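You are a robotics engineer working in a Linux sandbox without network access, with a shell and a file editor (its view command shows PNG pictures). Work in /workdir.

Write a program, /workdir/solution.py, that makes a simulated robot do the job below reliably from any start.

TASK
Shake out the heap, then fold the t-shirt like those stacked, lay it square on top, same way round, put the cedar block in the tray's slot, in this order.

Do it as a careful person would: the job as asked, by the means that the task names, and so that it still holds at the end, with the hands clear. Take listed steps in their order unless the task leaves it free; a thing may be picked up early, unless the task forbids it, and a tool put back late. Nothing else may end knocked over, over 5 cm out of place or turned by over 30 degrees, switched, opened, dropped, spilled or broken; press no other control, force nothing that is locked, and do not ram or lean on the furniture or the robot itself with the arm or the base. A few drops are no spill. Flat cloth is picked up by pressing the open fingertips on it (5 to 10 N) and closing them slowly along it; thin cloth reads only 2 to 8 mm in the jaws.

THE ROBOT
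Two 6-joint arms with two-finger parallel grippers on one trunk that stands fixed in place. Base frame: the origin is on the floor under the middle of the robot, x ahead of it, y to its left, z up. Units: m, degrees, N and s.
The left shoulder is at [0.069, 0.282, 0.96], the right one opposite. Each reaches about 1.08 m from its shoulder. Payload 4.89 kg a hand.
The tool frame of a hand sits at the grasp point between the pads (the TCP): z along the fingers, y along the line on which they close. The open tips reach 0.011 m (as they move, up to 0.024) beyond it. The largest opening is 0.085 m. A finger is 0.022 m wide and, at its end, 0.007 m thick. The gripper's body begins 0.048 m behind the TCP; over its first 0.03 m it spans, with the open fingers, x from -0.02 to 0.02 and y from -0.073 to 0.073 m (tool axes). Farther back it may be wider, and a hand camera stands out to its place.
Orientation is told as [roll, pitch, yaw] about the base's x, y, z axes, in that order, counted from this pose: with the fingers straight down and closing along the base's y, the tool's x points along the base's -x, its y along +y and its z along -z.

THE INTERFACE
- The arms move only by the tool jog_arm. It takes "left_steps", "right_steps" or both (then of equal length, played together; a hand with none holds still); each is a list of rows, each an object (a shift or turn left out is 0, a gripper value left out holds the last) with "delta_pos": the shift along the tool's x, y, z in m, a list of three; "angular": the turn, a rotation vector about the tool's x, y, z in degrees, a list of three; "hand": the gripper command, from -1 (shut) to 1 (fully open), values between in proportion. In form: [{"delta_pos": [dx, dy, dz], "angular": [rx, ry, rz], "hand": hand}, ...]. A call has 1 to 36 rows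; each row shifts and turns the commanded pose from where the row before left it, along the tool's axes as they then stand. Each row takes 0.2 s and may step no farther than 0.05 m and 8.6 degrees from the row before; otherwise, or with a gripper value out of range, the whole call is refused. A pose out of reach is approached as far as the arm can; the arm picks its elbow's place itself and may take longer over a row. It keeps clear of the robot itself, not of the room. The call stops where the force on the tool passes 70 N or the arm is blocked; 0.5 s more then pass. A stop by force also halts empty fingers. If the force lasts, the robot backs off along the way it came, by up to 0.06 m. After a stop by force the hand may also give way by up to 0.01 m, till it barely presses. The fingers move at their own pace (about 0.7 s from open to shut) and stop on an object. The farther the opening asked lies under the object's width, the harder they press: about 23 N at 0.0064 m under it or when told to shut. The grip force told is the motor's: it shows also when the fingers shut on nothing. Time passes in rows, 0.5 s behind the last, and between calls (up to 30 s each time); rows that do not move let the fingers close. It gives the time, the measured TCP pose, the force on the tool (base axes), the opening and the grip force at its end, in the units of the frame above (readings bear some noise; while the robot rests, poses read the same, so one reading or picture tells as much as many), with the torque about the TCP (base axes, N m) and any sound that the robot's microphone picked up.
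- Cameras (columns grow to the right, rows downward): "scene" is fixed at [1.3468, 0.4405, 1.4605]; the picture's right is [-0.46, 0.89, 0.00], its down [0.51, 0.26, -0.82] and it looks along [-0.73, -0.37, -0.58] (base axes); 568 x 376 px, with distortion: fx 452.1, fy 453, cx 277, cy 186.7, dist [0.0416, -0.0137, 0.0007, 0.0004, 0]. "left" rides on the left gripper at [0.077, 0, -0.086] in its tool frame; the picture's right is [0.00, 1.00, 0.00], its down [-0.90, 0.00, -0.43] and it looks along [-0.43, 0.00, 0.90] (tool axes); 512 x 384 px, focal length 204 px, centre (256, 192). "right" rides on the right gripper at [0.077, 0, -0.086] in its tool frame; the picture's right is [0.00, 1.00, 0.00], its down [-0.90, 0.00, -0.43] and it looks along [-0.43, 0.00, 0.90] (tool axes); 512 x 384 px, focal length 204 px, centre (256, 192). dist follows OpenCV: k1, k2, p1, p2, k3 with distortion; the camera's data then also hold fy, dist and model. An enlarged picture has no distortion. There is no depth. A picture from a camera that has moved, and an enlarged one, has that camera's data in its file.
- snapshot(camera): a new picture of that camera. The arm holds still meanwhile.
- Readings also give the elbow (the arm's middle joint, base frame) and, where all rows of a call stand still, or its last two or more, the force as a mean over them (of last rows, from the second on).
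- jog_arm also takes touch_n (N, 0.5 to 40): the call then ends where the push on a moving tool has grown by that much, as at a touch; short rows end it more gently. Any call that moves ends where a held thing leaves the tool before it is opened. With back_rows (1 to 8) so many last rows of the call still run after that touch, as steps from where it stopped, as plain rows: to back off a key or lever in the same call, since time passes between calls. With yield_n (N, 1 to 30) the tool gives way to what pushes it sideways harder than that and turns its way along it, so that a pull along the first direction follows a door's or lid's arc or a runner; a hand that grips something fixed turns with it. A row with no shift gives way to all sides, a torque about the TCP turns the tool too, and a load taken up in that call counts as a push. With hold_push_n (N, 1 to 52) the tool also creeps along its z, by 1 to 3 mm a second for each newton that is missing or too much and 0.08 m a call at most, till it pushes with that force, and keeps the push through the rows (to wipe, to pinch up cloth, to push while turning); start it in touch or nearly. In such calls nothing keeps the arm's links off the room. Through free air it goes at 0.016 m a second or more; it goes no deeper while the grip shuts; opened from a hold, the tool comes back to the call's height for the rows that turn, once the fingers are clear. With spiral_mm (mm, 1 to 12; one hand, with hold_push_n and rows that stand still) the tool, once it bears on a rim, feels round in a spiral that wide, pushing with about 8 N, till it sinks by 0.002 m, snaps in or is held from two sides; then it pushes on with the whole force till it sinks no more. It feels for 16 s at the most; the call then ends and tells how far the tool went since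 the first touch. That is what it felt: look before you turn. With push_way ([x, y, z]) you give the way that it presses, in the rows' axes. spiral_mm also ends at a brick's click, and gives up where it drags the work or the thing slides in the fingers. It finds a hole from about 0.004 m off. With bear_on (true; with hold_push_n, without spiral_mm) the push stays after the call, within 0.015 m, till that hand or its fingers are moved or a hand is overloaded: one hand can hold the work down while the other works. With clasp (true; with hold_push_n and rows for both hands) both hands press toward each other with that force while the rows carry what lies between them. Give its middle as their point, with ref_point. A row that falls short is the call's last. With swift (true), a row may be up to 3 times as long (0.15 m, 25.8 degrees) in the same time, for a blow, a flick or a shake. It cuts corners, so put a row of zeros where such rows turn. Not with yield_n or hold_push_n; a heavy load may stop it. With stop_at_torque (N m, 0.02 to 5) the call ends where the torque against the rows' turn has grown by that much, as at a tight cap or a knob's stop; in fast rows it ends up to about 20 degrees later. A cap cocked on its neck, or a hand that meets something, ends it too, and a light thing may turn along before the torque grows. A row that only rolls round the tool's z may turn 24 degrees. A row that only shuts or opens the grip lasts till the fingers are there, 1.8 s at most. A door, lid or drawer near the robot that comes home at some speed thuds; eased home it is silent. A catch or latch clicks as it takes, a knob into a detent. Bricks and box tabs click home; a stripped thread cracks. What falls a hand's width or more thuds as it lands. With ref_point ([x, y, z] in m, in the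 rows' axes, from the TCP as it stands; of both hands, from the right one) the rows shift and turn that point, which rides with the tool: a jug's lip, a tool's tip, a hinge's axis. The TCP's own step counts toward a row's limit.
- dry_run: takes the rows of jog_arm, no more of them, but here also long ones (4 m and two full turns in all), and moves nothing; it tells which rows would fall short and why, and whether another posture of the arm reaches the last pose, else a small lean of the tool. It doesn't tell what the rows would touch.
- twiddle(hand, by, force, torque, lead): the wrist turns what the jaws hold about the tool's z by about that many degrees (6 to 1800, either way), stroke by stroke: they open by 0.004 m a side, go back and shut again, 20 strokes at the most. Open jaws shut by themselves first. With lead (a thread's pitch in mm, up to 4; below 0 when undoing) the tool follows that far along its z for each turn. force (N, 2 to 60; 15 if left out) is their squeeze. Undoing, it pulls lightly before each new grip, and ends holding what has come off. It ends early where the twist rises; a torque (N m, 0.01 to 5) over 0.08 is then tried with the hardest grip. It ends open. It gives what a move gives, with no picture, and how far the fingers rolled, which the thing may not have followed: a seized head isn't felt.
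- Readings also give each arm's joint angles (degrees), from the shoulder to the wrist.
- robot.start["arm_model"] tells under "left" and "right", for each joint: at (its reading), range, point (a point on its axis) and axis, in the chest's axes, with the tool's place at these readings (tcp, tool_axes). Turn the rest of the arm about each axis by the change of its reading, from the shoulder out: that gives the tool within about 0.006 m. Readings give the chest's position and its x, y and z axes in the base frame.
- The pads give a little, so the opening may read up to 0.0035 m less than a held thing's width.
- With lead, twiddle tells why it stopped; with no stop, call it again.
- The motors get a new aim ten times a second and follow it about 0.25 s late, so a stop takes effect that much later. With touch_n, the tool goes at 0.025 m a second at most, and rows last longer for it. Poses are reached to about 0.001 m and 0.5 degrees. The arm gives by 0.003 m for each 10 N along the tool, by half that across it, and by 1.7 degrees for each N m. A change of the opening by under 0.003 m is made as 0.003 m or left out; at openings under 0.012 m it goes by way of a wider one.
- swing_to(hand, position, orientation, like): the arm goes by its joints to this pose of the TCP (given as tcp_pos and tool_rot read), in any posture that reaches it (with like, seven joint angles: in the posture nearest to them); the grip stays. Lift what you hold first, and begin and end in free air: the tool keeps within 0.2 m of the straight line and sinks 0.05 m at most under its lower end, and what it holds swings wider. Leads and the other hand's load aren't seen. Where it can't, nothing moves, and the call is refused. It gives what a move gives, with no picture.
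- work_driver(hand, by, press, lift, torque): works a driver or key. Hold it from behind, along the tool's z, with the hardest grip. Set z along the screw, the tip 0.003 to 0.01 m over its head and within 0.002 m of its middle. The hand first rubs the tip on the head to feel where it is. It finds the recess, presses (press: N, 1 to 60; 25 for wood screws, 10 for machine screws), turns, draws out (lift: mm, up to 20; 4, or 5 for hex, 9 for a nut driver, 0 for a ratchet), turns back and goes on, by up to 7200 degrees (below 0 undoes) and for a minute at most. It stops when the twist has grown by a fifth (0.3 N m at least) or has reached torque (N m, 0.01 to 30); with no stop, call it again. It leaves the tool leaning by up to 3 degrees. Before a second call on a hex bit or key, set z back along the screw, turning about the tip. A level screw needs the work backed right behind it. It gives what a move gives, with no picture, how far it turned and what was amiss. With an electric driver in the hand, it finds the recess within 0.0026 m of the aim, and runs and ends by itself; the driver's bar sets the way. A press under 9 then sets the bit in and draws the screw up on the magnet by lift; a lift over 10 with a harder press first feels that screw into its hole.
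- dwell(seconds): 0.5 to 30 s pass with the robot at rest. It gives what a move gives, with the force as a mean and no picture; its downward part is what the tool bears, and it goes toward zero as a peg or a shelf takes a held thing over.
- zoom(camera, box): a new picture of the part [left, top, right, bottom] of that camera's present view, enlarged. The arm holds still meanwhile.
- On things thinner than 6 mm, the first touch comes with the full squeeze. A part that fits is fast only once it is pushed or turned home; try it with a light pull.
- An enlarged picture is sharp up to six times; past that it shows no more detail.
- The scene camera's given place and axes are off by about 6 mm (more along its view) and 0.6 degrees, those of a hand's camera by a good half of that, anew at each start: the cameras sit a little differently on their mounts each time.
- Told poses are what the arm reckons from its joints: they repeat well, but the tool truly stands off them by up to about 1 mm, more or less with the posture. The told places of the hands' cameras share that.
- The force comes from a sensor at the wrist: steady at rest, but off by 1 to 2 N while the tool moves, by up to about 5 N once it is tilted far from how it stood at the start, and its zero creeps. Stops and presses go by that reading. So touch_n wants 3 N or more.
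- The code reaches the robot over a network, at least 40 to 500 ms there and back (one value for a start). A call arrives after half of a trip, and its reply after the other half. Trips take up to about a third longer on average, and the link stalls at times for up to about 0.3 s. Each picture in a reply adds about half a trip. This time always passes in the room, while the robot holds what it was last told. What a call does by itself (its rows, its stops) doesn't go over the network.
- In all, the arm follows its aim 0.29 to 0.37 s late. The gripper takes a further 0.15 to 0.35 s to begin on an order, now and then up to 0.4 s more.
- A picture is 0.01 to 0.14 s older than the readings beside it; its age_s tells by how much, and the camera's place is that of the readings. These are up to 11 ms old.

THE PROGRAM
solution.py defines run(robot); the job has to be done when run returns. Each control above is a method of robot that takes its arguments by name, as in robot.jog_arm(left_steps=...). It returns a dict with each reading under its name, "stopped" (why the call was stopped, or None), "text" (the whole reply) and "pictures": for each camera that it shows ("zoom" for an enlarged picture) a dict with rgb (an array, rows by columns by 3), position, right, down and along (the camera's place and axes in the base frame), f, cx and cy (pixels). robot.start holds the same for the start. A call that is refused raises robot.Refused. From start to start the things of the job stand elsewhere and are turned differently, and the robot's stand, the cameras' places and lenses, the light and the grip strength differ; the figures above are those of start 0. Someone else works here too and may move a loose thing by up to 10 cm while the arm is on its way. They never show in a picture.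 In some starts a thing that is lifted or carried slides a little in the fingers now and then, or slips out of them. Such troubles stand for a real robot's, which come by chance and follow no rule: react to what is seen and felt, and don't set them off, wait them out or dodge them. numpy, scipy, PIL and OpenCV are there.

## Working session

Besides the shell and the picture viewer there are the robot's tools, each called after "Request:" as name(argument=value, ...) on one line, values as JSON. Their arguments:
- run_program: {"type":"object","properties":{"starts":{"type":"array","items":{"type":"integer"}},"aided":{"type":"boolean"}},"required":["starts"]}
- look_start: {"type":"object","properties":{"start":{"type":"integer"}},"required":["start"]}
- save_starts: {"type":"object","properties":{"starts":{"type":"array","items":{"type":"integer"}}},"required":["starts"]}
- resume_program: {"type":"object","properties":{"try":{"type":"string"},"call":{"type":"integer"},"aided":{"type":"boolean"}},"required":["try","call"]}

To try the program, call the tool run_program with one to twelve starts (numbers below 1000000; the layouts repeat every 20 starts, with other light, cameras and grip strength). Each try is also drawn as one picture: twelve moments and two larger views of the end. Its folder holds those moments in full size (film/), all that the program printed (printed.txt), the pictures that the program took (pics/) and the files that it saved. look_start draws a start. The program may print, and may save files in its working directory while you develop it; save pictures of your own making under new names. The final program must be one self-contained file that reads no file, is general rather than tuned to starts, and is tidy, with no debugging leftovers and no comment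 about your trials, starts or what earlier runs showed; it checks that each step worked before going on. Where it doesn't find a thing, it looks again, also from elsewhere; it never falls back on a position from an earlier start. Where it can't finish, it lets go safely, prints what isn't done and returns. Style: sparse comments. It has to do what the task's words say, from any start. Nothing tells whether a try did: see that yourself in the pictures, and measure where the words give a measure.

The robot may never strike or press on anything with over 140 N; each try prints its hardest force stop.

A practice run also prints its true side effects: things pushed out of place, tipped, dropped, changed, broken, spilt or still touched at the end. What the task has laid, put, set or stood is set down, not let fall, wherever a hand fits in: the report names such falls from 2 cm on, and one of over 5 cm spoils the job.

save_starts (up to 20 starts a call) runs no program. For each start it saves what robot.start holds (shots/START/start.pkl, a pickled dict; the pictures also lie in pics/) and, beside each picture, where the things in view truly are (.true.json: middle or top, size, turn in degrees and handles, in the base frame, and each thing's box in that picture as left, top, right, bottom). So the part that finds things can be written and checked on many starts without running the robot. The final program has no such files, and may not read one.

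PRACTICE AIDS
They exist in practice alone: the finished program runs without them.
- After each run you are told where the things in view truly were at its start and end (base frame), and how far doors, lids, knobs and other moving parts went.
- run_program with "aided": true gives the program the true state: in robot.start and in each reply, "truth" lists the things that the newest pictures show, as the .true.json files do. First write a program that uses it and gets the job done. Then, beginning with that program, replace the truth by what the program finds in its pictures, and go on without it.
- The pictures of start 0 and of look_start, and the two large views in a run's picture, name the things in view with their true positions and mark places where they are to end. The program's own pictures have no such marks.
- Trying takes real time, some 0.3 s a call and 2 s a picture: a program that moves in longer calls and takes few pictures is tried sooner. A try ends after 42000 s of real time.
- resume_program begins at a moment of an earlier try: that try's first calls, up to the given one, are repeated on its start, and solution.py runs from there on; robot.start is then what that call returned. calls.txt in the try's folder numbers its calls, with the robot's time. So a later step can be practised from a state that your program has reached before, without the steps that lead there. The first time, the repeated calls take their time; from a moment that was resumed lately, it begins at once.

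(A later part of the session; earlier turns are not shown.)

```bash
cd /workdir; for s in 6 10; do echo == $s; ls runs/014_start$s | grep png | head -24 | tr '\n' ' '; echo; awk '/^STATE/{n++} n==2' runs/014_start$s/log.txt | cut -c1-250; done
```

```text
== 6
film.png p01_look_left.png p02_look_right.png p03_look_left.png p04_look_left.png p05_look_left.png p06_look_left.png p07_state_zleft.png p08_lifted_scene.png p09_hang_scene.png p10_look_left.png p11_look_left.png p12_state_zleft.png p13_look_left.png p14_lifted_scene.png p15_hang_scene.png p16_ahead_scene.png p17_look_left.png p18_look_left.png p19_state_zleft.png p20_lifted_scene.png p21_hang_scene.png p22_look_left.png p23_look_left.png 
STATE misfit 3.615 area 0.078 flat False origin [0.503, 0.036] d [0.999, -0.045] front True sh False hem True off [0.111, 0.009, 0.005, 0.019] False
#30 jog_arm n=8 t=56.6 real=31  {'swift': True} | l [0.883, 0.138, 0.88] [0, 0, -93] F[-0.4, -0.5, 0.5] g0.0346 | r [0.877, -0.103, 0.878] [0, 0, 87] F[-0.1, -0.1, 0.7] g0.0338
     T [[0.877, -0.119, 0.852], [0.889, 0.162, 0.855], [0.649, 0.263, 0.852], [0.717, -0.167, 0.855]] [0.747, 0.061, 0.852] 0.67 0.874
#31 jog_arm n=9 t=59.0 real=131   | l [0.867, 0.139, 0.877] [0, 0, -92] F[1.6, -0.7, 5.3] g0.0027 | r [0.861, -0.102, 0.876] [0, 0, 87] F[1.8, 0.1, 6.2] g0.0023
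     T [[0.861, -0.116, 0.851], [0.872, 0.155, 0.858], [0.649, 0.263, 0.852], [0.717, -0.167, 0.856]] [0.749, 0.063, 0.852] 0.65 0.876
#32 jog_arm n=16 t=63.0 real=238  {'swift': True} | l [0.897, -0.041, 0.889] [0, 25, 180] F[-0.3, 0.7, -0.9] g0.0027 | r [0.662, -0.04, 0.889] [0, -25, 0] F[-0.4, -0.1, 0.5] g0.0023
     T [[0.658, -0.041, 0.862], [0.918, -0.043, 0.88], [0.848, 0.238, 0.887], [0.748, -0.085, 0.861]] [0.831, 0.112, 0.852] 0.45 0.896
#33 jog_arm n=16 t=67.5 real=128  {'swift': True} | l [0.721, 0.12, 1.249] [0, -5, -5] F[0.1, 0.4, -1.0] g0.0851 | r [0.6, -0.25, 1.18] [0, -10, 20] F[0.0, -0.3, -0.4] g0.0851
     T [[0.66, -0.042, 0.857], [0.926, -0.051, 0.866], [0.846, 0.24, 0.887], [0.748, -0.085, 0.861]] [0.831, 0.113, 0.852] 0.46 0.896
   #34 pic p13_look_left
#35 jog_arm n=13 t=71.1 real=35  {'swift': True} | l [0.67, -0.05, 0.881] [0, -5, 0] F[-0.2, -0.1, -0.1] g0.0338 | r [0.903, -0.052, 0.882] [0, 10, 180] F[-0.1, -0.7, 0.6] g0.0334
     T [[0.661, -0.043, 0.855], [0.927, -0.051, 0.865], [0.846, 0.24, 0.887], [0.748, -0.085, 0.861]] [0.831, 0.113, 0.852] 0.46 0.896
#36 jog_arm n=9 t=73.6 real=105   | l [0.669, -0.034, 0.876] [0, -5, -1] F[-0.6, -0.6, 2.4] g0.0023 | r [0.904, -0.035, 0.877] [0, 10, 180] F[-1.0, -1.5, 2.7] g0.0023
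     T [[0.662, -0.034, 0.858], [0.924, -0.044, 0.862], [0.846, 0.24, 0.887], [0.748, -0.085, 0.861]] [0.831, 0.113, 0.852] 0.45 0.895
#37 jog_arm n=11 t=76.5 real=102  {'swift': True} | l [0.773, 0.192, 1.289] [46, -7, -97] F[1.0, 2.0, -3.3] g0.0023 | r [0.772, -0.049, 1.288] [-46, -7, 97] F[-0.1, 0.0, -0.5] g0.0023
     T [[0.785, 0.196, 1.276], [0.787, -0.061, 1.268], [0.792, -0.071, 0.958], [0.872, 0.228, 0.999]] [0.754, 0.071, 0.907] 0.16 1.286
   #38 pic p14_lifted_scene
#39 jog_arm n=4 t=78.2 real=49  {'touch_n': 3} | l [0.772, 0.21, 1.29] [46, -7, -97] F[0.9, -0.6, -2.9] g0.0023 | r [0.771, -0.069, 1.289] [-46, -7, 97] F[-0.1, 1.5, -0.4] g0.0023
     T [[0.784, 0.215, 1.277], [0.788, -0.079, 1.269], [0.825, -0.06, 0.961], [0.811, 0.225, 0.977]] [0.764, 0.068, 0.908] 0.14 1.287
#40 jog_arm n=10 t=81.0 real=80  {'swift': True} | l [0.772, 0.206, 1.289] [46, -7, -97] F[1.2, 0.7, -3.1] g0.0023 | r [0.771, -0.063, 1.289] [-46, -7, 97] F[0.2, 0.1, -0.5] g0.0023
     T [[0.784, 0.21, 1.276], [0.789, -0.074, 1.268], [0.849, -0.06, 0.963], [0.801, 0.225, 0.974]] [0.788, 0.069, 0.904] 0.17 1.286
   #41 pic p15_hang_scene
#42 jog_arm n=19 t=86.6 real=139  {'swift': True} | l [0.948, 0.195, 0.887] [26, -18, -99] F[0.2, 0.5, -2.9] g0.0023 | r [0.948, -0.083, 0.888] [-26, -18, 99] F[0.4, 1.5, 0.4] g0.0023
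     T [[0.956, 0.196, 0.871], [0.957, -0.088, 0.862], [0.7, -0.093, 0.851], [0.679, 0.232, 0.852]] [0.601, 0.053, 0.854] 0.82 0.889
   #43 pic p16_ahead_scene
#44 jog_arm n=12 t=91.4 real=49  {'swift': True} | l [0.72, 0.12, 1.251] [0, -5, -5] F[-0.2, 0.1, -0.7] g0.0851 | r [0.602, -0.249, 1.178] [0, -10, 20] F[0.0, -0.7, 0.3] g0.0851
     T [[0.98, 0.179, 0.869], [0.964, -0.088, 0.858], [0.7, -0.093, 0.851], [0.683, 0.233, 0.851]] [0.602, 0.053, 0.854] 0.9 0.88
   #45 pic p17_look_left
   #46 pic p18_look_left
   #47 pic p19_state_zleft
== 10
film.png p01_look_left.png p02_look_right.png p03_look_left.png p04_look_left.png p05_look_left.png p06_look_left.png p07_state_zleft.png p08_lifted_scene.png p09_hang_scene.png p10_look_left.png p11_look_left.png p12_state_zleft.png p13_lifted_scene.png p14_hang_scene.png p15_ahead_scene.png p16_look_left.png p17_look_left.png p18_state_zleft.png p19_lifted_scene.png p20_hang_scene.png p21_look_left.png p22_look_left.png p23_state_zleft.png 
STATE misfit 4.822 area 0.077 flat False origin [0.522, 0.033] d [0.979, 0.205] front False sh False hem True off [0.099, 0.003, 0.006, 0.028] False
#30 jog_arm n=8 t=68.1 real=32  {'swift': True} | l [0.865, 0.228, 0.88] [0, 0, -78] F[-0.2, 0.2, 0.1] g0.0344 | r [0.915, -0.024, 0.881] [0, -30, 87] F[1.5, 0.0, 1.7] g0.0340
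     T [[0.866, 0.257, 0.852], [0.925, -0.026, 0.854], [0.656, -0.162, 0.865], [0.679, 0.251, 0.852]] [0.763, 0.045, 0.856] 0.69 0.875
#31 jog_arm n=9 t=71.0 real=155   | l [0.85, 0.224, 0.875] [0, 0, -78] F[1.4, 0.2, 4.9] g0.0021 | r [0.897, -0.023, 0.878] [0, -30, 87] F[2.9, 0.4, 6.0] g0.0029
     T [[0.857, 0.241, 0.867], [0.898, -0.026, 0.856], [0.66, -0.16, 0.864], [0.686, 0.255, 0.852]] [0.768, 0.045, 0.856] 0.66 0.873
#32 jog_arm n=8 t=73.6 real=170  {'swift': True} | l [0.775, 0.19, 1.289] [45, -7, -97] F[0.3, 1.5, -3.7] g0.0021 | r [0.774, -0.05, 1.288] [-45, -7, 97] F[-0.2, -1.6, -1.2] g0.0029
     T [[0.791, 0.2, 1.287], [0.788, -0.059, 1.275], [0.781, -0.116, 0.975], [0.777, 0.235, 0.978]] [0.786, 0.052, 0.922] 0.22 1.287
   #33 pic p13_lifted_scene
#34 jog_arm n=4 t=76.5 real=83 stopped in row 4 (left hand): the force on the tool changed  {'touch_n': 3} | l [0.774, 0.208, 1.288] [45, -7, -97] F[-0.5, -0.7, -3.3] g0.0021 | r [0.773, -0.066, 1.289] [-45, -7, 97] F[-0.5, -0.4, -1.3] g0.0029
     T [[0.791, 0.217, 1.286], [0.787, -0.076, 1.276], [0.816, -0.092, 0.973], [0.795, 0.236, 0.976]] [0.813, 0.055, 0.928] 0.16 1.287
#35 jog_arm n=10 t=79.7 real=93  {'swift': True} | l [0.775, 0.203, 1.288] [45, -7, -97] F[-0.1, 1.1, -3.3] g0.0021 | r [0.773, -0.061, 1.288] [-45, -7, 97] F[-0.7, -1.1, -0.5] g0.0029
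     T [[0.791, 0.212, 1.286], [0.787, -0.071, 1.275], [0.825, -0.104, 0.972], [0.82, 0.237, 0.976]] [0.834, 0.056, 0.926] 0.17 1.286
   #36 pic p14_hang_scene
#37 jog_arm n=19 t=86.2 real=186  {'swift': True} | l [0.965, 0.19, 0.888] [26, -18, -98] F[-0.8, 0.8, -2.9] g0.0021 | r [0.965, -0.082, 0.888] [-27, -18, 99] F[0.0, -0.3, 0.5] g0.0029
     T [[0.98, 0.197, 0.879], [0.974, -0.088, 0.87], [0.744, -0.113, 0.851], [0.692, 0.254, 0.859]] [0.633, 0.038, 0.856] 0.92 0.885
   #38 pic p15_ahead_scene
#39 jog_arm n=11 t=91.7 real=93  {'swift': True} | l [0.721, 0.123, 1.245] [0, -5, -5] F[-0.5, 0.1, -0.9] g0.0847 | r [0.602, -0.25, 1.179] [0, -10, 20] F[-0.2, 0.9, -0.8] g0.0851
     T [[1.014, 0.212, 0.853], [1.019, -0.05, 0.86], [0.759, -0.107, 0.851], [0.723, 0.265, 0.859]] [0.647, 0.052, 0.855] 0.89 0.885
   #40 pic p16_look_left
   #41 pic p17_look_left
   #42 pic p18_state_zleft
```

```bash
cd /workdir; cat runs/014_start9/printed.txt | head; awk '/^FOLD held left/{n++} n>=1' runs/014_start9/log.txt | cut -c1-260 | head -60
```

```text
Gripping again: a hand got no hold of the cloth
Gripping again: a hand got no hold of the cloth
cap
FOLD held left [-0.006, -0.008, -0.011] 0.001
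#55 jog_arm n=11 t=135.9 real=126  {'swift': True} | l [0.719, 0.121, 1.249] [0, -5, -5] F[0.1, 0.3, 0.8] g0.0850 | r [0.6, -0.251, 1.178] [0, -10, 20] F[0.5, -0.4, 0.4] g0.0850
     T [[0.98, 0.055, 0.867], [0.979, -0.094, 0.861], [0.69, -0.185, 0.853], [0.691, 0.003, 0.872]] [0.604, 0.034, 0.852] 0.75 0.872
   #56 pic p23_look_left
   #57 pic p24_fold1_zleft
   #58 pic p25_look_left
#59 jog_arm n=12 t=140.3 real=12  {'swift': True} | l [0.707, -0.042, 1.072] [0, -19, -2] F[-0.4, 1.0, 0.4] g0.0316 | r [0.947, -0.088, 0.935] [0, -25, 17] F[1.1, -0.2, 0.6] g0.0316
     ! left hand out of reach, approached as far as the arm can: row 8 (row 8: the arm would meet the other arm; short by 0.078 m and 5.0 degrees)
#60 jog_arm n=5 t=142.4 real=8   | l [0.707, -0.042, 1.172] [0, -19, -1] F[-0.4, 0.6, 0.8] g0.0316 | r [0.947, -0.087, 1.035] [0, -25, 17] F[0.4, 0.7, 0.0] g0.0316
#61 jog_arm n=4 t=144.7 real=8  {'swift': True} | l [0.719, 0.12, 1.249] [0, -5, -5] F[-0.1, 0.2, 0.7] g0.0850 | r [0.6, -0.251, 1.179] [0, -10, 20] F[-0.4, 0.2, 0.2] g0.0850
   #62 pic p26_look_left
#63 jog_arm n=12 t=148.3 real=11  {'swift': True} | l [0.699, -0.098, 1.011] [0, -31, 0] F[-1.0, 1.4, 0.1] g0.0316 | r [0.946, -0.085, 0.935] [0, -25, 17] F[0.2, 0.0, 1.2] g0.0320
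     ! left hand out of reach, approached as far as the arm can: row 9 (row 9: the arm would meet the other arm; short by 0.102 m and 8.0 degrees)
#64 jog_arm n=5 t=150.4 real=8   | l [0.699, -0.098, 1.111] [0, -31, 0] F[-0.3, 1.0, -0.3] g0.0316 | r [0.946, -0.085, 1.034] [0, -25, 17] F[-0.5, -0.7, -0.2] g0.0320
#65 jog_arm n=4 t=152.2 real=7  {'swift': True} | l [0.701, -0.078, 1.124] [1, -29, 0] F[-0.6, 0.6, 0.4] g0.0850 | r [0.906, -0.104, 1.05] [0, -23, 18] F[-0.4, -0.4, 0.1] g0.0846
     ! left hand out of reach, approached as far as the arm can: row 1 (row 1: the arm would meet the other arm; short by 0.04 m and 4.0 degrees)
     ! right hand out of reach, approached as far as the arm can: row 1 (row 1: the arm would meet the other arm; short by 0.056 m and 2.0 degrees)
   #66 pic p27_look_left
#67 jog_arm n=4 t=153.6 real=5 stopped in row 1 (left hand): the arm was blocked (arm near  {'swift': True} | l [0.701, -0.078, 1.124] [1, -29, 0] F[-0.4, 0.5, 0.4] g0.0850 | r [0.906, -0.104, 1.05] [0, -23, 18] F[-0.5, -0.5, 0.0] g0.0846
     ! left hand out of reach, approached as far as the arm can: row 1 (row 1: the arm would meet the other arm; short by 0.049 m and 5.0 degrees)
     ! right hand out of reach, approached as far as the arm can: row 1 (row 1: the arm would meet the other arm; short by 0.081 m and 3.0 degrees)
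     ! stops so far: 1
     ! stopped in row 1 (left hand): the arm was blocked (arm near the other arm); the commanded pose is now the measured one
#68 jog_arm n=5 t=155.7 real=21  {'swift': True} | l [0.694, -0.168, 0.88] [0, -40, 2] F[-0.7, 1.2, 0.8] g0.0324 | r [0.946, -0.089, 0.882] [0, -25, 32] F[0.3, 0.4, -0.3] g0.0320
     ! stops so far: 1
#69 jog_arm n=9 t=159.1 real=143   | l [0.692, -0.154, 0.877] [0, -40, 2] F[-1.1, 0.1, 5.9] g0.0023 | r [0.938, -0.076, 0.878] [0, -25, 32] F[1.1, -1.1, 6.8] g0.0035
     ! stops so far: 1
     T [[0.98, 0.056, 0.867], [0.963, -0.078, 0.86], [0.688, -0.159, 0.851], [0.692, 0.003, 0.872]] [0.604, 0.034, 0.852] 0.73 0.872
#70 jog_arm n=12 t=163.3 real=242   | l [0.686, 0.055, 0.89] [-52, -27, 33] F[-2.2, 0.1, 1.1] g0.0020 | r [0.934, -0.0, 0.886] [0, -25, 32] F[0.4, 0.0, 0.4] g0.0035
     ! stops so far: 1
     T [[0.981, 0.057, 0.867], [0.958, -0.006, 0.868], [0.686, 0.032, 0.879], [0.693, 0.006, 0.867]] [0.604, 0.034, 0.852] 0.51 0.886
   #71 pic p28_over_scene
#72 jog_arm n=13 t=167.3 real=235  {'swift': True} | r [0.631, -0.056, 1.13] [0, 0, 0] F[0.1, -0.6, 1.0] g0.0850
     ! stops so far: 1
     T [[0.981, 0.066, 0.867], [0.962, 0.022, 0.88], [0.685, 0.031, 0.878], [0.694, 0.006, 0.867]] [0.606, 0.032, 0.852] 0.51 0.885
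   #73 pic p29_look_right
FOLD held right [-0.005, -0.004, -0.007] 0.003
#74 jog_arm n=11 t=171.4 real=71  {'swift': True} | l [0.72, 0.122, 1.25] [0, -5, -5] F[-0.7, 0.3, 0.2] g0.0850 | r [0.601, -0.249, 1.18] [0, -9, 20] F[0.0, 0.2, 1.0] g0.0850
     ! stops so far: 1
     T [[0.981, 0.066, 0.867], [0.962, 0.022, 0.88], [0.693, 0.064, 0.881], [0.694, 0.004, 0.867]] [0.606, 0.032, 0.852] 0.51 0.881
   #75 pic p30_look_left
FOLD sides [[-0.008, -0.01, -0.011, -0.009, -0.008, -0.01], [-0.006, -0.006, -0.009, -0.011, -0.018, -0.028]]
   #76 pic p31_fold2_zleft
   #77 pic p32_look_left
#78 jog_arm n=8 t=175.6 real=30  {'swift': True} | l [0.967, 0.116, 0.881] [0, -30, -73] F[-1.7, 0.2, 1.7] g0.0402 | r [0.963, -0.005, 0.882] [0, -35, 62] F[1.0, 0.4, 1.2] g0.0406
     ! stops so far: 1
     T [[0.981, 0.067, 0.867], [0.962, 0.016, 0.872], [0.692, 0.064, 0.881], [0.694, 0.004, 0.867]] [0.606, 0.032, 0.852] 0.51 0.881
#79 jog_arm n=9 t=178.3 real=120   | l [0.949, 0.11, 0.878] [0, -30, -73] F[1.1, 0.5, 5.2] g0.0070 | r [0.946, 0.004, 0.879] [0, -35, 62] F[2.9, -0.6, 5.8] g0.0035
     ! stops so far: 1
     T [[0.978, 0.074, 0.873], [0.954, 0.018, 0.871], [0.693, 0.065, 0.881], [0.696, 0.005, 0.867]] [0.607, 0.031, 0.852] 0.49 0.881
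#80 jog_arm n=18 t=183.0 real=200   | l [0.62, 0.097, 0.9] [43, -21, -106] F[-1.3, 0.2, 1.0] g0.0027 | r [0.627, -0.008, 0.901] [-43, -21, 111] F[1.5, 1.5, -0.3] g0.0035
     ! stops so far: 1
     T [[0.618, 0.061, 0.885], [0.633, 0.007, 0.894], [0.693, 0.066, 0.873], [0.696, 0.004, 0.862]] [0.607, 0.031, 0.852] 0.27 0.9
   #81 pic p33_over_scene
#82 jog_arm n=13 t=187.4 real=95  {'swift': True} | l [0.719, 0.12, 1.249] [0, -5, -5] F[-0.9, 0.5, 0.6] g0.0850 | r [0.598, -0.249, 1.179] [0, -10, 20] F[0.4, 0.5, 0.1] g0.0846
     ! stops so far: 1
     T [[0.603, 0.061, 0.855], [0.605, 0.009, 0.854], [0.692, 0.067, 0.874], [0.695, 0.004, 0.863]] [0.607, 0.031, 0.852] 0.27 0.894
   #83 pic p34_fold3_zleft
   #84 pic p35_look_left
FOLD cross [0.185, 0.17] 0.975 2.074
```

```bash
cd /workdir; grep -l dry_run -r runs/*/calls.txt runs/*/printed.txt runs/*/log.txt dev/*.py 2>/dev/null | head; grep -h "would meet\|arm near" runs/01[0-4]*/log.txt | cut -c1-170 | sort | uniq -c | sort -rn | head -20; for f in runs/01[0-4]*/log.txt; do if grep -q "would meet" $f; then echo $f; grep -B1 "would meet" $f | grep '^#' | cut -c1-230; fi; done
```

```text
runs/006_start0/calls.txt
dev/e4.py
      2      ! stopped in row 1 (left hand): the arm was blocked (arm near the other arm); the commanded pose is now the measured one
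      1 #67 jog_arm n=4 t=153.6 real=5 stopped in row 1 (left hand): the arm was blocked (arm near  {'swift': True} | l [0.701, -0.078, 1.124] [1, -29, 0] F[-0.4, 0.5, 0.4] g0.08
      1 #67 jog_arm n=4 t=123.5 real=2 stopped in row 1 (left hand): the arm was blocked (arm near  {'swift': True} | l [0.71, -0.115, 1.05] [0, -35, 0] F[0.8, -0.8, -1.7] g0.067
      1      ! right hand out of reach, approached as far as the arm can: row 5 (row 5: the arm would meet the other arm; short by 0.032 m and 1.0 degrees)
      1      ! right hand out of reach, approached as far as the arm can: row 5 (row 5: the arm would meet the other arm; short by 0.03 m and 1.0 degrees)
      1      ! right hand out of reach, approached as far as the arm can: row 5 (row 5: the arm would meet the other arm; short by 0.027 m and 1.0 degrees)
      1      ! right hand out of reach, approached as far as the arm can: row 1 (row 1: the arm would meet the other arm; short by 0.086 m and 4.0 degrees)
      1      ! right hand out of reach, approached as far as the arm can: row 1 (row 1: the arm would meet the other arm; short by 0.081 m and 3.0 degrees)
      1      ! right hand out of reach, approached as far as the arm can: row 1 (row 1: the arm would meet the other arm; short by 0.056 m and 2.0 degrees)
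      1      ! left hand out of reach, approached as far as the arm can: row 9 (row 9: the arm would meet the other arm; short by 0.102 m and 8.0 degrees)
      1      ! left hand out of reach, approached as far as the arm can: row 8 (row 8: the arm would meet the other arm; short by 0.078 m and 5.0 degrees)
      1      ! left hand out of reach, approached as far as the arm can: row 1 (row 1: the arm would meet the other arm; short by 0.068 m and 7.0 degrees)
      1      ! left hand out of reach, approached as far as the arm can: row 1 (row 1: the arm would meet the other arm; short by 0.049 m and 5.0 degrees)
      1      ! left hand out of reach, approached as far as the arm can: row 1 (row 1: the arm would meet the other arm; short by 0.04 m and 4.0 degrees)
runs/013_start7/log.txt
#56 jog_arm n=8 t=107.3 real=6  {'swift': True} | l [0.709, -0.117, 0.937] [0, -35, 0] F[0.8, -0.6, -1.3] g0.0325 | r [0.932, -0.096, 0.953] [0, -28, 16] F[0.3, -0.1, -0.9] g0.0319
#60 jog_arm n=8 t=113.3 real=6  {'swift': True} | l [0.708, -0.118, 0.938] [0, -35, 0] F[1.0, -0.7, -1.3] g0.0315 | r [0.935, -0.095, 0.95] [0, -28, 15] F[0.2, 0.5, -1.1] g0.0325
#64 jog_arm n=8 t=119.2 real=6  {'swift': True} | l [0.711, -0.116, 0.937] [1, -35, 0] F[0.5, -0.7, -1.3] g0.0319 | r [0.933, -0.095, 0.952] [0, -28, 16] F[0.9, -0.2, -1.0] g0.0315
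#67 jog_arm n=4 t=123.5 real=2 stopped in row 1 (left hand): the arm was blocked (arm near  {'swift': True} | l [0.71, -0.115, 1.05] [0, -35, 0] F[0.8, -0.8, -1.7] g0.0673 | r [0.932, -0.095, 1.052] [0, -29, 16] F[0.4, 0.2, -1.1] 
runs/014_start9/log.txt
#59 jog_arm n=12 t=140.3 real=12  {'swift': True} | l [0.707, -0.042, 1.072] [0, -19, -2] F[-0.4, 1.0, 0.4] g0.0316 | r [0.947, -0.088, 0.935] [0, -25, 17] F[1.1, -0.2, 0.6] g0.0316
#63 jog_arm n=12 t=148.3 real=11  {'swift': True} | l [0.699, -0.098, 1.011] [0, -31, 0] F[-1.0, 1.4, 0.1] g0.0316 | r [0.946, -0.085, 0.935] [0, -25, 17] F[0.2, 0.0, 1.2] g0.0320
#65 jog_arm n=4 t=152.2 real=7  {'swift': True} | l [0.701, -0.078, 1.124] [1, -29, 0] F[-0.6, 0.6, 0.4] g0.0850 | r [0.906, -0.104, 1.05] [0, -23, 18] F[-0.4, -0.4, 0.1] g0.0846
#67 jog_arm n=4 t=153.6 real=5 stopped in row 1 (left hand): the arm was blocked (arm near  {'swift': True} | l [0.701, -0.078, 1.124] [1, -29, 0] F[-0.4, 0.5, 0.4] g0.0850 | r [0.906, -0.104, 1.05] [0, -23, 18] F[-0.5, -0.5, 0.0]
```

```bash
cd /workdir/dev; cat harness.py | head -80; cat t22.py
```

```text
import os; os.makedirs('/tmp/fk',exist_ok=True); os.chdir('/tmp/fk')
from fake import *
S=loadsol(); vec=S.vec
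np.set_printoptions(precision=3,suppress=True,linewidth=170)
base=load('/workdir/runs/005_start7/p15_flat_left.png')
def synth(polys,z=0.856,printat=None):
    c=dict(base); im=np.zeros_like(base['rgb']); im[:]=(205,170,130)
    for P in polys: cv2.fillPoly(im,[np.round((project(c,np.c_[P,np.full(len(P),z)])-0.5)*16).astype(np.int32)],(190,145,58),cv2.LINE_AA,4)
    if printat is not None: cv2.circle(im,tuple(int(v) for v in project(c,np.r_[printat,z])),10,(220,220,220),-1)
    c['rgb']=im; return c
def tee(o,turn): return vec(*o)+S.Tee.OUTLINE@S.axes(turn).T
def rect(x0,x1,y0,y1): return np.array([(x0,y0),(x1,y0),(x1,y1),(x0,y1)])
class B(S.Bot):
    queue=[]
    def picture(s,cam): return s.queue[0]
    def log(s,*a): print(*a)
    def snap(s,*a): pass
    def zoom(s,*a): pass
def job(*pics):
    F=Fake(0); b=B(F); b.queue=list(pics); J=S.Job(b); J.tint=vec(0.085,-0.62); J.pile_tint=vec(-0.44,-0.06)
    J.pile=(vec(0.782,0.549),-3.0); J.pile_top=0.919; J.pile_size=vec(0.197,0.18); J.slot=(vec(0.772,0.398),-4.0); J.retire(); F.t=0
    return J,F
def real(s,p): return load(glob.glob(f'/workdir/runs/005_start{s}/{p}*left.png')[0])

_p=S.postures
def post(routes,yaws,least_lean=0,room=0.02):
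    r=_p(routes,yaws,least_lean,room)
    print('   postures',{h:(np.round(routes[h][0][:2],2).tolist(),'want',round(yaws[h]),'yaw',round(S.heading(R[:,1])-90),'lean',round(np.degrees(np.arcsin(-R[2,0])))) for h,R in r.items()})
    return r
S.postures=post

_pinch=S.Job.pinch
def pinch(self,*a,**k):
    _pinch(self,*a,**k)
    if len(self.bot.queue)>1: self.bot.queue.pop(0)
S.Job.pinch=pinch
from harness import *
def case(name,pics,f):
    print('==',name); J,F=job(*pics)
    try: f(J)
    except S.Trouble as e: print('TROUBLE',e)
    print('   t=%.1f calls=%d'%(F.t,F.n))
pic=load(glob.glob('/workdir/runs/013_start7/p25_*.png')[0]); flat=load(glob.glob('/workdir/runs/013_start7/p17_*.png')[0])
nums=[float(x) for x in __import__('re').findall(r'-?\d+\.\d+',[l for l in open('/workdir/runs/013_start7/log.txt') if l.startswith('survey')][0])]
for room in (0.02,0.032,0.044):
    def f(J):
        J.tint=vec(*nums[2:4]); lie=J.tee.fit(J.cloth(flat)); J.room=room; J.fold_side(lie,'right',0.008,0.017)
    case('side %g'%room,[pic],f)
def st(J):
    J.pile=(vec(0.72,0.385),-8.0); J.stack(0.0); print(J.stack_fault())
case('stack',[synth([rect(0.61,0.8,-0.033,0.133)])],st)
def st(J):
    J.pile=(vec(0.737,0.352),6.0); J.stack(-4.0)
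case('stack',[synth([rect(0.63,0.83,-0.03,0.13)])],st)
pic=load(glob.glob('/workdir/runs/013_start2/p11_*.png')[0]); p2=load(glob.glob('/workdir/runs/013_start2/p13_*.png')[0])
nums=[float(x) for x in __import__('re').findall(r'-?\d+\.\d+',[l for l in open('/workdir/runs/013_start2/log.txt') if l.startswith('survey')][0])]
def f(J):
    J.tint=vec(*nums[2:4]); J.spread_by_hem(J.tee.fit(J.look()))
case('swap',[pic,p2],f)
```

```bash
cd /workdir; cat dev/e4.py | head -60; ls runs/006_start0; head -c 3500 runs/006_start0/printed.txt; cat dev/fake.py
```

```text
def dry(b, goals):
    steps = {}
    for h, (q, Q) in goals.items():
        p, R = b.pos(h), b.rot(h)
        steps[h + '_steps'] = [{'delta_pos': (R.T @ (q - p)).tolist(), 'angular': turn_between(R, Q).tolist()}]
    return b.robot.dry_run(**steps)['text'][:260].replace('\n', ' / ')

def run(robot):
    b = DevBot(robot); s = start_no(robot)
    if s == 0:
        for name, f in (('y-close yaw0', lambda g: aim(0, 10)), ('y-close yaw15 lean30', lambda g: aim(-g * 15, 30)), ('y-close roll15', lambda g: aim(0, 10, -g * 15)),
                        ('x-close', lambda g: aim(-g * 90, 0)), ('x-close lean15', lambda g: aim(-g * 90, 15)), ('x-close lean30', lambda g: aim(-g * 90, 30)), ('45 lean20', lambda g: aim(-g * 45, 20))):
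            b.path(True).to({h: (vec(0.68, SIDE[h] * 0.15, 1.1), f(SIDE[h])) for h in HANDS}, speed=0.6, gaps={h: 0.03 for h in HANDS}).play()
            b.log(name)
            b.path().by({h: vec(0, -SIDE[h] * 0.13, 0) for h in HANDS}, rows=13).play()
            b.path().to({h: (vec(0.68, SIDE[h] * 0.15, 1.1), None) for h in HANDS}).play()
        b.log(dry(b, {h: (vec(0.68, SIDE[h] * 0.03, 1.1), aim()) for h in HANDS}))
    if s == 1:
        h = 'left'
        b.path(True).to({h: (vec(0.7, 0.25, 0.95), aim())}, speed=0.6, gaps={h: 0.04}).play()
        for gap, lean in ((0.04, 0), (0.0, 0), (0.085, 0), (0.04, 35)):
            R = aim(0, lean)
            b.path().to({h: (vec(0.7, 0.25, 0.86 + 0.011 * math.sin(math.radians(lean))) - R[:, 2] * tip_length(gap), R)}, gaps={h: gap}).wait(1, {h: gap}).play()
            b.path().by({h: vec(0, 0, -0.02)}, rows=8).play(touch_n=4)
            b.call('dwell', seconds=0.5)
            b.log('tip z', b.pos(h)[2] + R[2, 2] * tip_length(gap) - 0.011 * math.sin(math.radians(lean)))
            b.call('jog_arm', left_steps=[{'delta_pos': [0, 0, 0.002]}])
            b.call('jog_arm', left_steps=[{'delta_pos': [0, 0, 0.0]}])
            b.call('jog_arm', left_steps=[{'delta_pos': [0, 0, 0.0]}])
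            b.path().by({h: vec(0, 0, 0.03)}).play()
    if s == 2:
        h = 'left'
        for k in range(2):
            b.log('plain'); b.path().wait(1, {h: 0.04}).play()
            b.path().wait(1, {h: 0.0}).play()
            b.path().wait(1, {h: 0.04}).play()
            b.log('4 moving rows'); p = b.path()
            for g in (0.03, 0.02, 0.01, 0): p.by({h: vec(0, 0.005, 0)}, gaps={h: g})
            p.play(); b.call('dwell', seconds=0.5)
            b.log('open 1 moving row'); b.path().by({h: vec(0, -0.02, 0)}, gaps={h: 0.04}).play(); b.call('dwell', seconds=0.5)
            b.log('close 1 moving row'); b.path().by({h: vec(0, 0.02, 0)}, gaps={h: 0.0}).play(); b.call('dwell', seconds=0.5)
        b.path().wait(1, {h: 0.085}).play()
        b.log('1 row'); b.path().by({h: vec(0, -0.02, 0)}).play()
        b.log('swift 3'); b.path(True).by({h: vec(0, 0.42, 0)}, speed=0.7).play()
        b.log('swift 6'); b.path(True).by({h: vec(0, -0.42, 0)}, speed=0.35).play()
        b.log('plain 9'); b.path().by({h: vec(0, 0.42, 0)}).play()
        b.log('swift yaw90'); b.path(True).to({h: (None, aim(-90))}, speed=0.7).play()
        b.log('swift lean'); b.path(True).to({h: (None, aim(-90, 75))}, speed=0.7).play()
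calls.txt
film
film.png
log.txt
pics
printed.txt
solution.py
"""Kinematics-only stand-in: checks row limits, reach and hand clearance."""
import sys,pickle,os,json
sys.path.insert(0,'/workdir/dev')
from tools import *
class Refused(Exception): pass
class Fake:
    Refused=Refused
    def __init__(s,n=0,truth=None,render=None):
        s.start=pickle.load(open(f'/workdir/shots/{n}/start.pkl','rb'))
        T={}
        for c in ['scene','left','right']:
            for t in json.load(open(f'/workdir/shots/{n}/pics/000_{c}.true.json'))['things']: T[t['name']]=t
        s.start['truth']=list(T.values());s.truthf=truth;s.render=render
        s.arm={h:Arm(h) for h in ('left','right')};s.t=0
        s.q={h:np.array(s.start[h+'_joint angles'])[[0,1,3,4,5,6]] for h in s.arm}
        s.p={h:np.array(s.start[h+'_tcp_pos']) for h in s.arm};s.R={h:rpy(*s.start[h+'_tool_rot']) for h in s.arm}
        s.g={h:0.085 for h in s.arm};s.n=0
    def reply(s):
        r={'stopped':None,'text':'','clock':s.t,'pictures':{}}
        for h in s.arm:
            r[h+'_tcp_pos']=s.p[h].tolist();r[h+'_tool_rot']=Rot.from_matrix(s.R[h]@R0).as_euler('xyz',degrees=True).tolist()
            r[h+'_force']=[0,0,0];r[h+'_finger_gap']=max(s.g[h],0.005);r[h+'_joint angles']=np.insert(s.q[h],2,0).tolist();r[h+'_grasp_force']=0;r[h+'_wrist_torque']=[0,0,0]
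        r['truth']=s.truthf(s) if s.truthf else s.start['truth']
        return r
    def caps(s,h):
        p,R,pts,ax=s.arm[h].fk(s.q[h]);w=p-0.242*R[:,2]
        return [(p+0.015*R[:,2],p-0.04*R[:,2],0.02),(p-0.07*R[:,2],w,0.05),(w,pts[4],0.055),(pts[4],pts[3],0.055),(pts[3],pts[2],0.055),(p+R@[0.07,0,-0.09],p+R@[0.03,0,-0.1],0.025)]
    def jog_arm(s,left_steps=None,right_steps=None,swift=False,**k):
        S={h:v for h,v in (('left',left_steps),('right',right_steps)) if v}
        n=len(next(iter(S.values())));assert n<=36 and all(len(v)==n for v in S.values());s.n+=1
        warn={}
        for i in range(n):
            for h,v in S.items():
                d=np.array(v[i].get('delta_pos',[0,0,0]));a=np.array(v[i].get('angular',[0,0,0]))
                assert np.linalg.norm(d)<=(0.15 if swift else 0.05) and np.linalg.norm(a)<=(25.8 if swift else 8.6),(d,a)
                s.p[h]=s.p[h]+s.R[h]@d;s.R[h]=s.R[h]@Rot.from_rotvec(a,degrees=True).as_matrix()
                if 'hand' in v[i]: s.g[h]=(v[i]['hand']+1)/2*0.085
                q,e=s.arm[h].ik(s.p[h],s.R[h],s.q[h],30)
                if np.abs(q-s.q[h]).max()>(45 if swift else 25): warn[h+' jump']=(i,np.round(q-s.q[h]))
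                s.q[h]=q
                if e>1e-3 or q[2]<10: warn[h+' reach']=(i,np.round(s.p[h],3),round(e,3),np.round(q))
                if abs(q[4])<15 or abs(q[4])>165: warn[h+' wrist']=(i,np.round(q))
                for j,(a_,b_,r) in enumerate(s.caps(h)[1:]):
                    for c in (a_,b_):
                        if c[0]+r>0.605 and c[2]-r<0.85: warn[h+' table']=(i,j,np.round(c,3))
            t=np.linspace(0,1,8)[:,None]
            m=min(np.linalg.norm((a+t*(b-a))[:,None]-(c+t*(d-c))[None],axis=2).min()-r1-r2 for a,b,r1 in s.caps('left') for c,d,r2 in s.caps('right'))
            if m<0.005: warn['arms']=(i,round(m,3))
        if warn: print('WARN call',s.n,warn)
        s.t+=0.2*n+0.8
        return s.reply()
    def dwell(s,seconds):
        s.t+=seconds+0.3;s.n+=1;return s.reply()
    def snapshot(s,camera):
        s.t+=0.4;s.n+=1;p=dict(s.start['pictures'][camera])
        if camera!='scene':
            R=s.R[camera];p.update(position=s.p[camera]+R@[0.077,0,-0.086],right=R@[0,1,0],down=R@[-0.9023,0,-0.4311],along=R@[-0.4311,0,0.9023])
        if s.render: p['rgb']=s.render(s,p)
        return {'stopped':None,'text':'','pictures':{camera:p}}
    def zoom(s,camera,box):
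        p=s.snapshot(camera)['pictures'][camera];k=512/(box[2]-box[0])
        p.update(f=p['f']*k,cx=(p['cx']-box[0])*k,cy=(p['cy']-box[1])*k)
        if s.render: p['rgb']=s.render(s,p)
        return {'stopped':None,'text':'','pictures':{'zoom':p}}
def loadsol(path='/workdir/solution.py'):
    import importlib.util
    sp=importlib.util.spec_from_file_location('sol',path);m=importlib.util.module_from_spec(sp);sp.loader.exec_module(m);return m
```

```bash
cd /workdir; cut -c1-330 runs/006_start0/log.txt; grep -h "elbow" runs/014_start9/p27*.json | python3 -c "
import sys,json
for l in sys.stdin:
    d=json.loads(l); print(d['state'])"
```

```text
#1 jog_arm n=2 t=1.7 real=9  {'swift': True} | l [0.68, 0.15, 1.1] [0, -10, 0] F[0.1, 0.6, 0.1] g0.0304 | r [0.68, -0.15, 1.1] [0, -10, 0] F[0.1, 0.3, -0.2] g0.0304
y-close yaw0
#2 jog_arm n=13 t=4.9 real=14 stopped in row 12 (left hand): the arm was blocked (hand on the other arm); the commanded pose is now the measured one  | l [0.684, 0.062, 1.1] [-4, -10, 0] F[1.1, 0.7, 0.1] g0.0304 | r [0.684, -0.062, 1.1] [4, -10, 0] F[0.6, -0.5, -0.3] g0.0304
     ! stops so far: 1
     ! stopped in row 12 (left hand): the arm was blocked (hand on the other arm); the commanded pose is now the measured one
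#3 jog_arm n=2 t=6.2 real=6   | l [0.679, 0.151, 1.103] [-3, -10, 0] F[0.2, -0.2, -0.1] g0.0304 | r [0.679, -0.15, 1.102] [2, -10, 0] F[0.1, 0.7, -0.3] g0.0304
     ! stops so far: 1
#4 jog_arm n=2 t=7.4 real=6  {'swift': True} | l [0.679, 0.149, 1.101] [0, -30, -16] F[0.3, -0.3, 0.1] g0.0304 | r [0.68, -0.15, 1.1] [0, -30, 15] F[0.2, 1.2, -0.7] g0.0304
     ! stops so far: 1
y-close yaw15 lean30
#5 jog_arm n=13 t=11.0 real=16 stopped in row 13 (left hand): the force on the tool passed its limit at 76 N (the readings are from after the stop) (hand on the other arm); the commanded pose is now the measured one  | l [0.685, 0.051, 1.103] [-7, -32, -15] F[2.0, 2.0, -0.6] g0.0304 | r [0.685, -0.048, 1.103] [8, -33, 15] F[1.0,
     ! stops so far: 2, the hardest at 76 N
     ! stopped in row 13 (left hand): the force on the tool passed its limit at 76 N (the readings are from after the stop) (hand on the other arm); the commanded pose is now the measured one
#6 jog_arm n=3 t=12.4 real=7   | l [0.678, 0.148, 1.103] [-6, -32, -15] F[0.0, -0.5, -0.2] g0.0271 | r [0.678, -0.15, 1.104] [5, -32, 15] F[0.3, 1.0, -0.8] g0.0304
     ! stops so far: 2, the hardest at 76 N
#7 jog_arm n=2 t=14.3 real=8  {'swift': True} | l [0.68, 0.151, 1.101] [-15, -10, 0] F[0.3, -0.2, -0.2] g0.0304 | r [0.679, -0.15, 1.1] [15, -10, 0] F[0.1, 0.1, -0.2] g0.0304
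     ! stops so far: 2, the hardest at 76 N
y-close roll15
#8 jog_arm n=13 t=17.7 real=14   | l [0.684, 0.035, 1.104] [-22, -10, 0] F[0.2, 54.5, -0.1] g0.0300 | r [0.683, -0.035, 1.104] [22, -11, 0] F[0.9, -53.5, 0.2] g0.0300
     ! stops so far: 2, the hardest at 76 N
#9 jog_arm n=3 t=19.2 real=7   | l [0.674, 0.134, 1.11] [-15, -10, 0] F[0.2, -0.4, 0.5] g0.0304 | r [0.674, -0.134, 1.11] [15, -10, 0] F[0.3, 0.7, -0.1] g0.0304
     ! stops so far: 2, the hardest at 76 N
#10 jog_arm n=5 t=21.2 real=9  {'swift': True} | l [0.68, 0.15, 1.1] [0, 0, -90] F[-0.1, -0.4, -0.2] g0.0304 | r [0.681, -0.15, 1.1] [0, 0, 90] F[0.0, 0.2, 0.3] g0.0304
     ! stops so far: 2, the hardest at 76 N
x-close
#11 jog_arm n=13 t=24.3 real=13 stopped in row 12 (left hand): the arm was blocked (hand on the other arm); the commanded pose is now the measured one  | l [0.681, 0.053, 1.1] [0, -1, -90] F[0.5, 0.2, -0.2] g0.0304 | r [0.682, -0.052, 1.1] [0, 0, 90] F[0.2, 0.0, -0.3] g0.0304
     ! stops so far: 3, the hardest at 76 N
     ! stopped in row 12 (left hand): the arm was blocked (hand on the other arm); the commanded pose is now the measured one
#12 jog_arm n=3 t=25.7 real=7   | l [0.68, 0.15, 1.101] [0, 0, -90] F[0.5, -0.4, 0.2] g0.0304 | r [0.68, -0.151, 1.101] [0, 0, 90] F[0.0, -0.1, -0.2] g0.0304
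     ! stops so far: 3, the hardest at 76 N
#13 jog_arm n=1 t=26.8 real=4  {'swift': True} | l [0.68, 0.15, 1.1] [0, -15, -90] F[-0.2, 0.4, -0.4] g0.0304 | r [0.679, -0.149, 1.101] [0, -15, 90] F[0.3, -0.3, 0.0] g0.0304
     ! stops so far: 3, the hardest at 76 N
x-close lean15
#14 jog_arm n=13 t=30.2 real=15   | l [0.681, 0.026, 1.101] [0, -18, -90] F[-0.6, 20.9, -0.1] g0.0304 | r [0.681, -0.024, 1.101] [0, -18, 90] F[0.4, -20.9, 0.3] g0.0304
     ! stops so far: 3, the hardest at 76 N
#15 jog_arm n=3 t=31.9 real=8   | l [0.679, 0.144, 1.105] [0, -15, -90] F[0.3, -0.4, -0.1] g0.0304 | r [0.679, -0.144, 1.105] [0, -15, 90] F[0.0, 0.2, 0.3] g0.0304
     ! stops so far: 3, the hardest at 76 N
#16 jog_arm n=1 t=32.9 real=5  {'swift': True} | l [0.679, 0.15, 1.101] [0, -30, -90] F[-0.9, -0.4, -0.3] g0.0304 | r [0.68, -0.15, 1.101] [0, -30, 90] F[0.3, -0.5, 0.1] g0.0304
     ! stops so far: 3, the hardest at 76 N
x-close lean30
#17 jog_arm n=13 t=36.4 real=15   | l [0.68, 0.021, 1.101] [0, -30, -90] F[-1.7, 5.3, -0.9] g0.0304 | r [0.68, -0.021, 1.102] [0, -29, 90] F[1.2, -5.6, 0.5] g0.0304
     ! stops so far: 3, the hardest at 76 N
#18 jog_arm n=3 t=37.9 real=7   | l [0.68, 0.149, 1.099] [0, -30, -90] F[-0.3, -0.5, -0.7] g0.0304 | r [0.679, -0.15, 1.099] [0, -30, 90] F[0.7, -0.2, 0.1] g0.0304
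     ! stops so far: 3, the hardest at 76 N
#19 jog_arm n=3 t=39.3 real=7  {'swift': True} | l [0.68, 0.15, 1.1] [0, -20, -45] F[0.0, 0.2, -0.3] g0.0304 | r [0.68, -0.15, 1.1] [0, -20, 45] F[0.1, 0.3, -0.2] g0.0304
     ! stops so far: 3, the hardest at 76 N
45 lean20
#20 jog_arm n=13 t=42.8 real=15   | l [0.682, 0.031, 1.101] [-2, -22, -47] F[0.4, 40.3, 0.3] g0.0276 | r [0.682, -0.031, 1.101] [2, -22, 47] F[-0.3, -40.0, -0.5] g0.0283
     ! stops so far: 3, the hardest at 76 N
#21 jog_arm n=3 t=44.2 real=8   | l [0.672, 0.138, 1.105] [0, -20, -45] F[0.2, -0.1, -0.3] g0.0304 | r [0.672, -0.138, 1.105] [0, -20, 45] F[0.5, 0.4, 0.0] g0.0304
     ! stops so far: 3, the hardest at 76 N
left hand would fall short: row 1 (row 1: the arm would meet the other arm; short by 0.011 m and 5.0 degrees; another posture of the arm reaches the last pose) / right hand would fall short: row 1 (row 1: the arm would meet the other arm; short by 0.006 m and 3.
{'left_tcp_pos': [0.701, -0.0779, 1.1237], 'left_tool_rot': [0.8, -29.2, -0.5], 'left_force': [-0.6, 0.6, 0.4], 'left_wrist_torque': [-0.06, -0.05, -0.04], 'left_finger_gap': 0.085, 'left_grasp_force': 0.0, 'left_joint angles': [33.1, 32.6, 0.0, 61.1, 118.5, 105.9, 29.2], 'left_elbow': [0.2479, 0.289, 1.3181], 'right_tcp_pos': [0.9065, -0.1044, 1.0502], 'right_tool_rot': [0.0, -23.0, 17.6], 'right_force': [-0.4, -0.4, 0.1], 'right_wrist_torque': [0.0, -0.02, -0.01], 'right_finger_gap': 0.0846, 'right_grasp_force': 0.1, 'right_joint angles': [11.2, 47.6, 0.0, 44.2, 114.7, 87.5, -5.8], 'right_elbow': [0.3659, -0.352, 1.2469]}
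```

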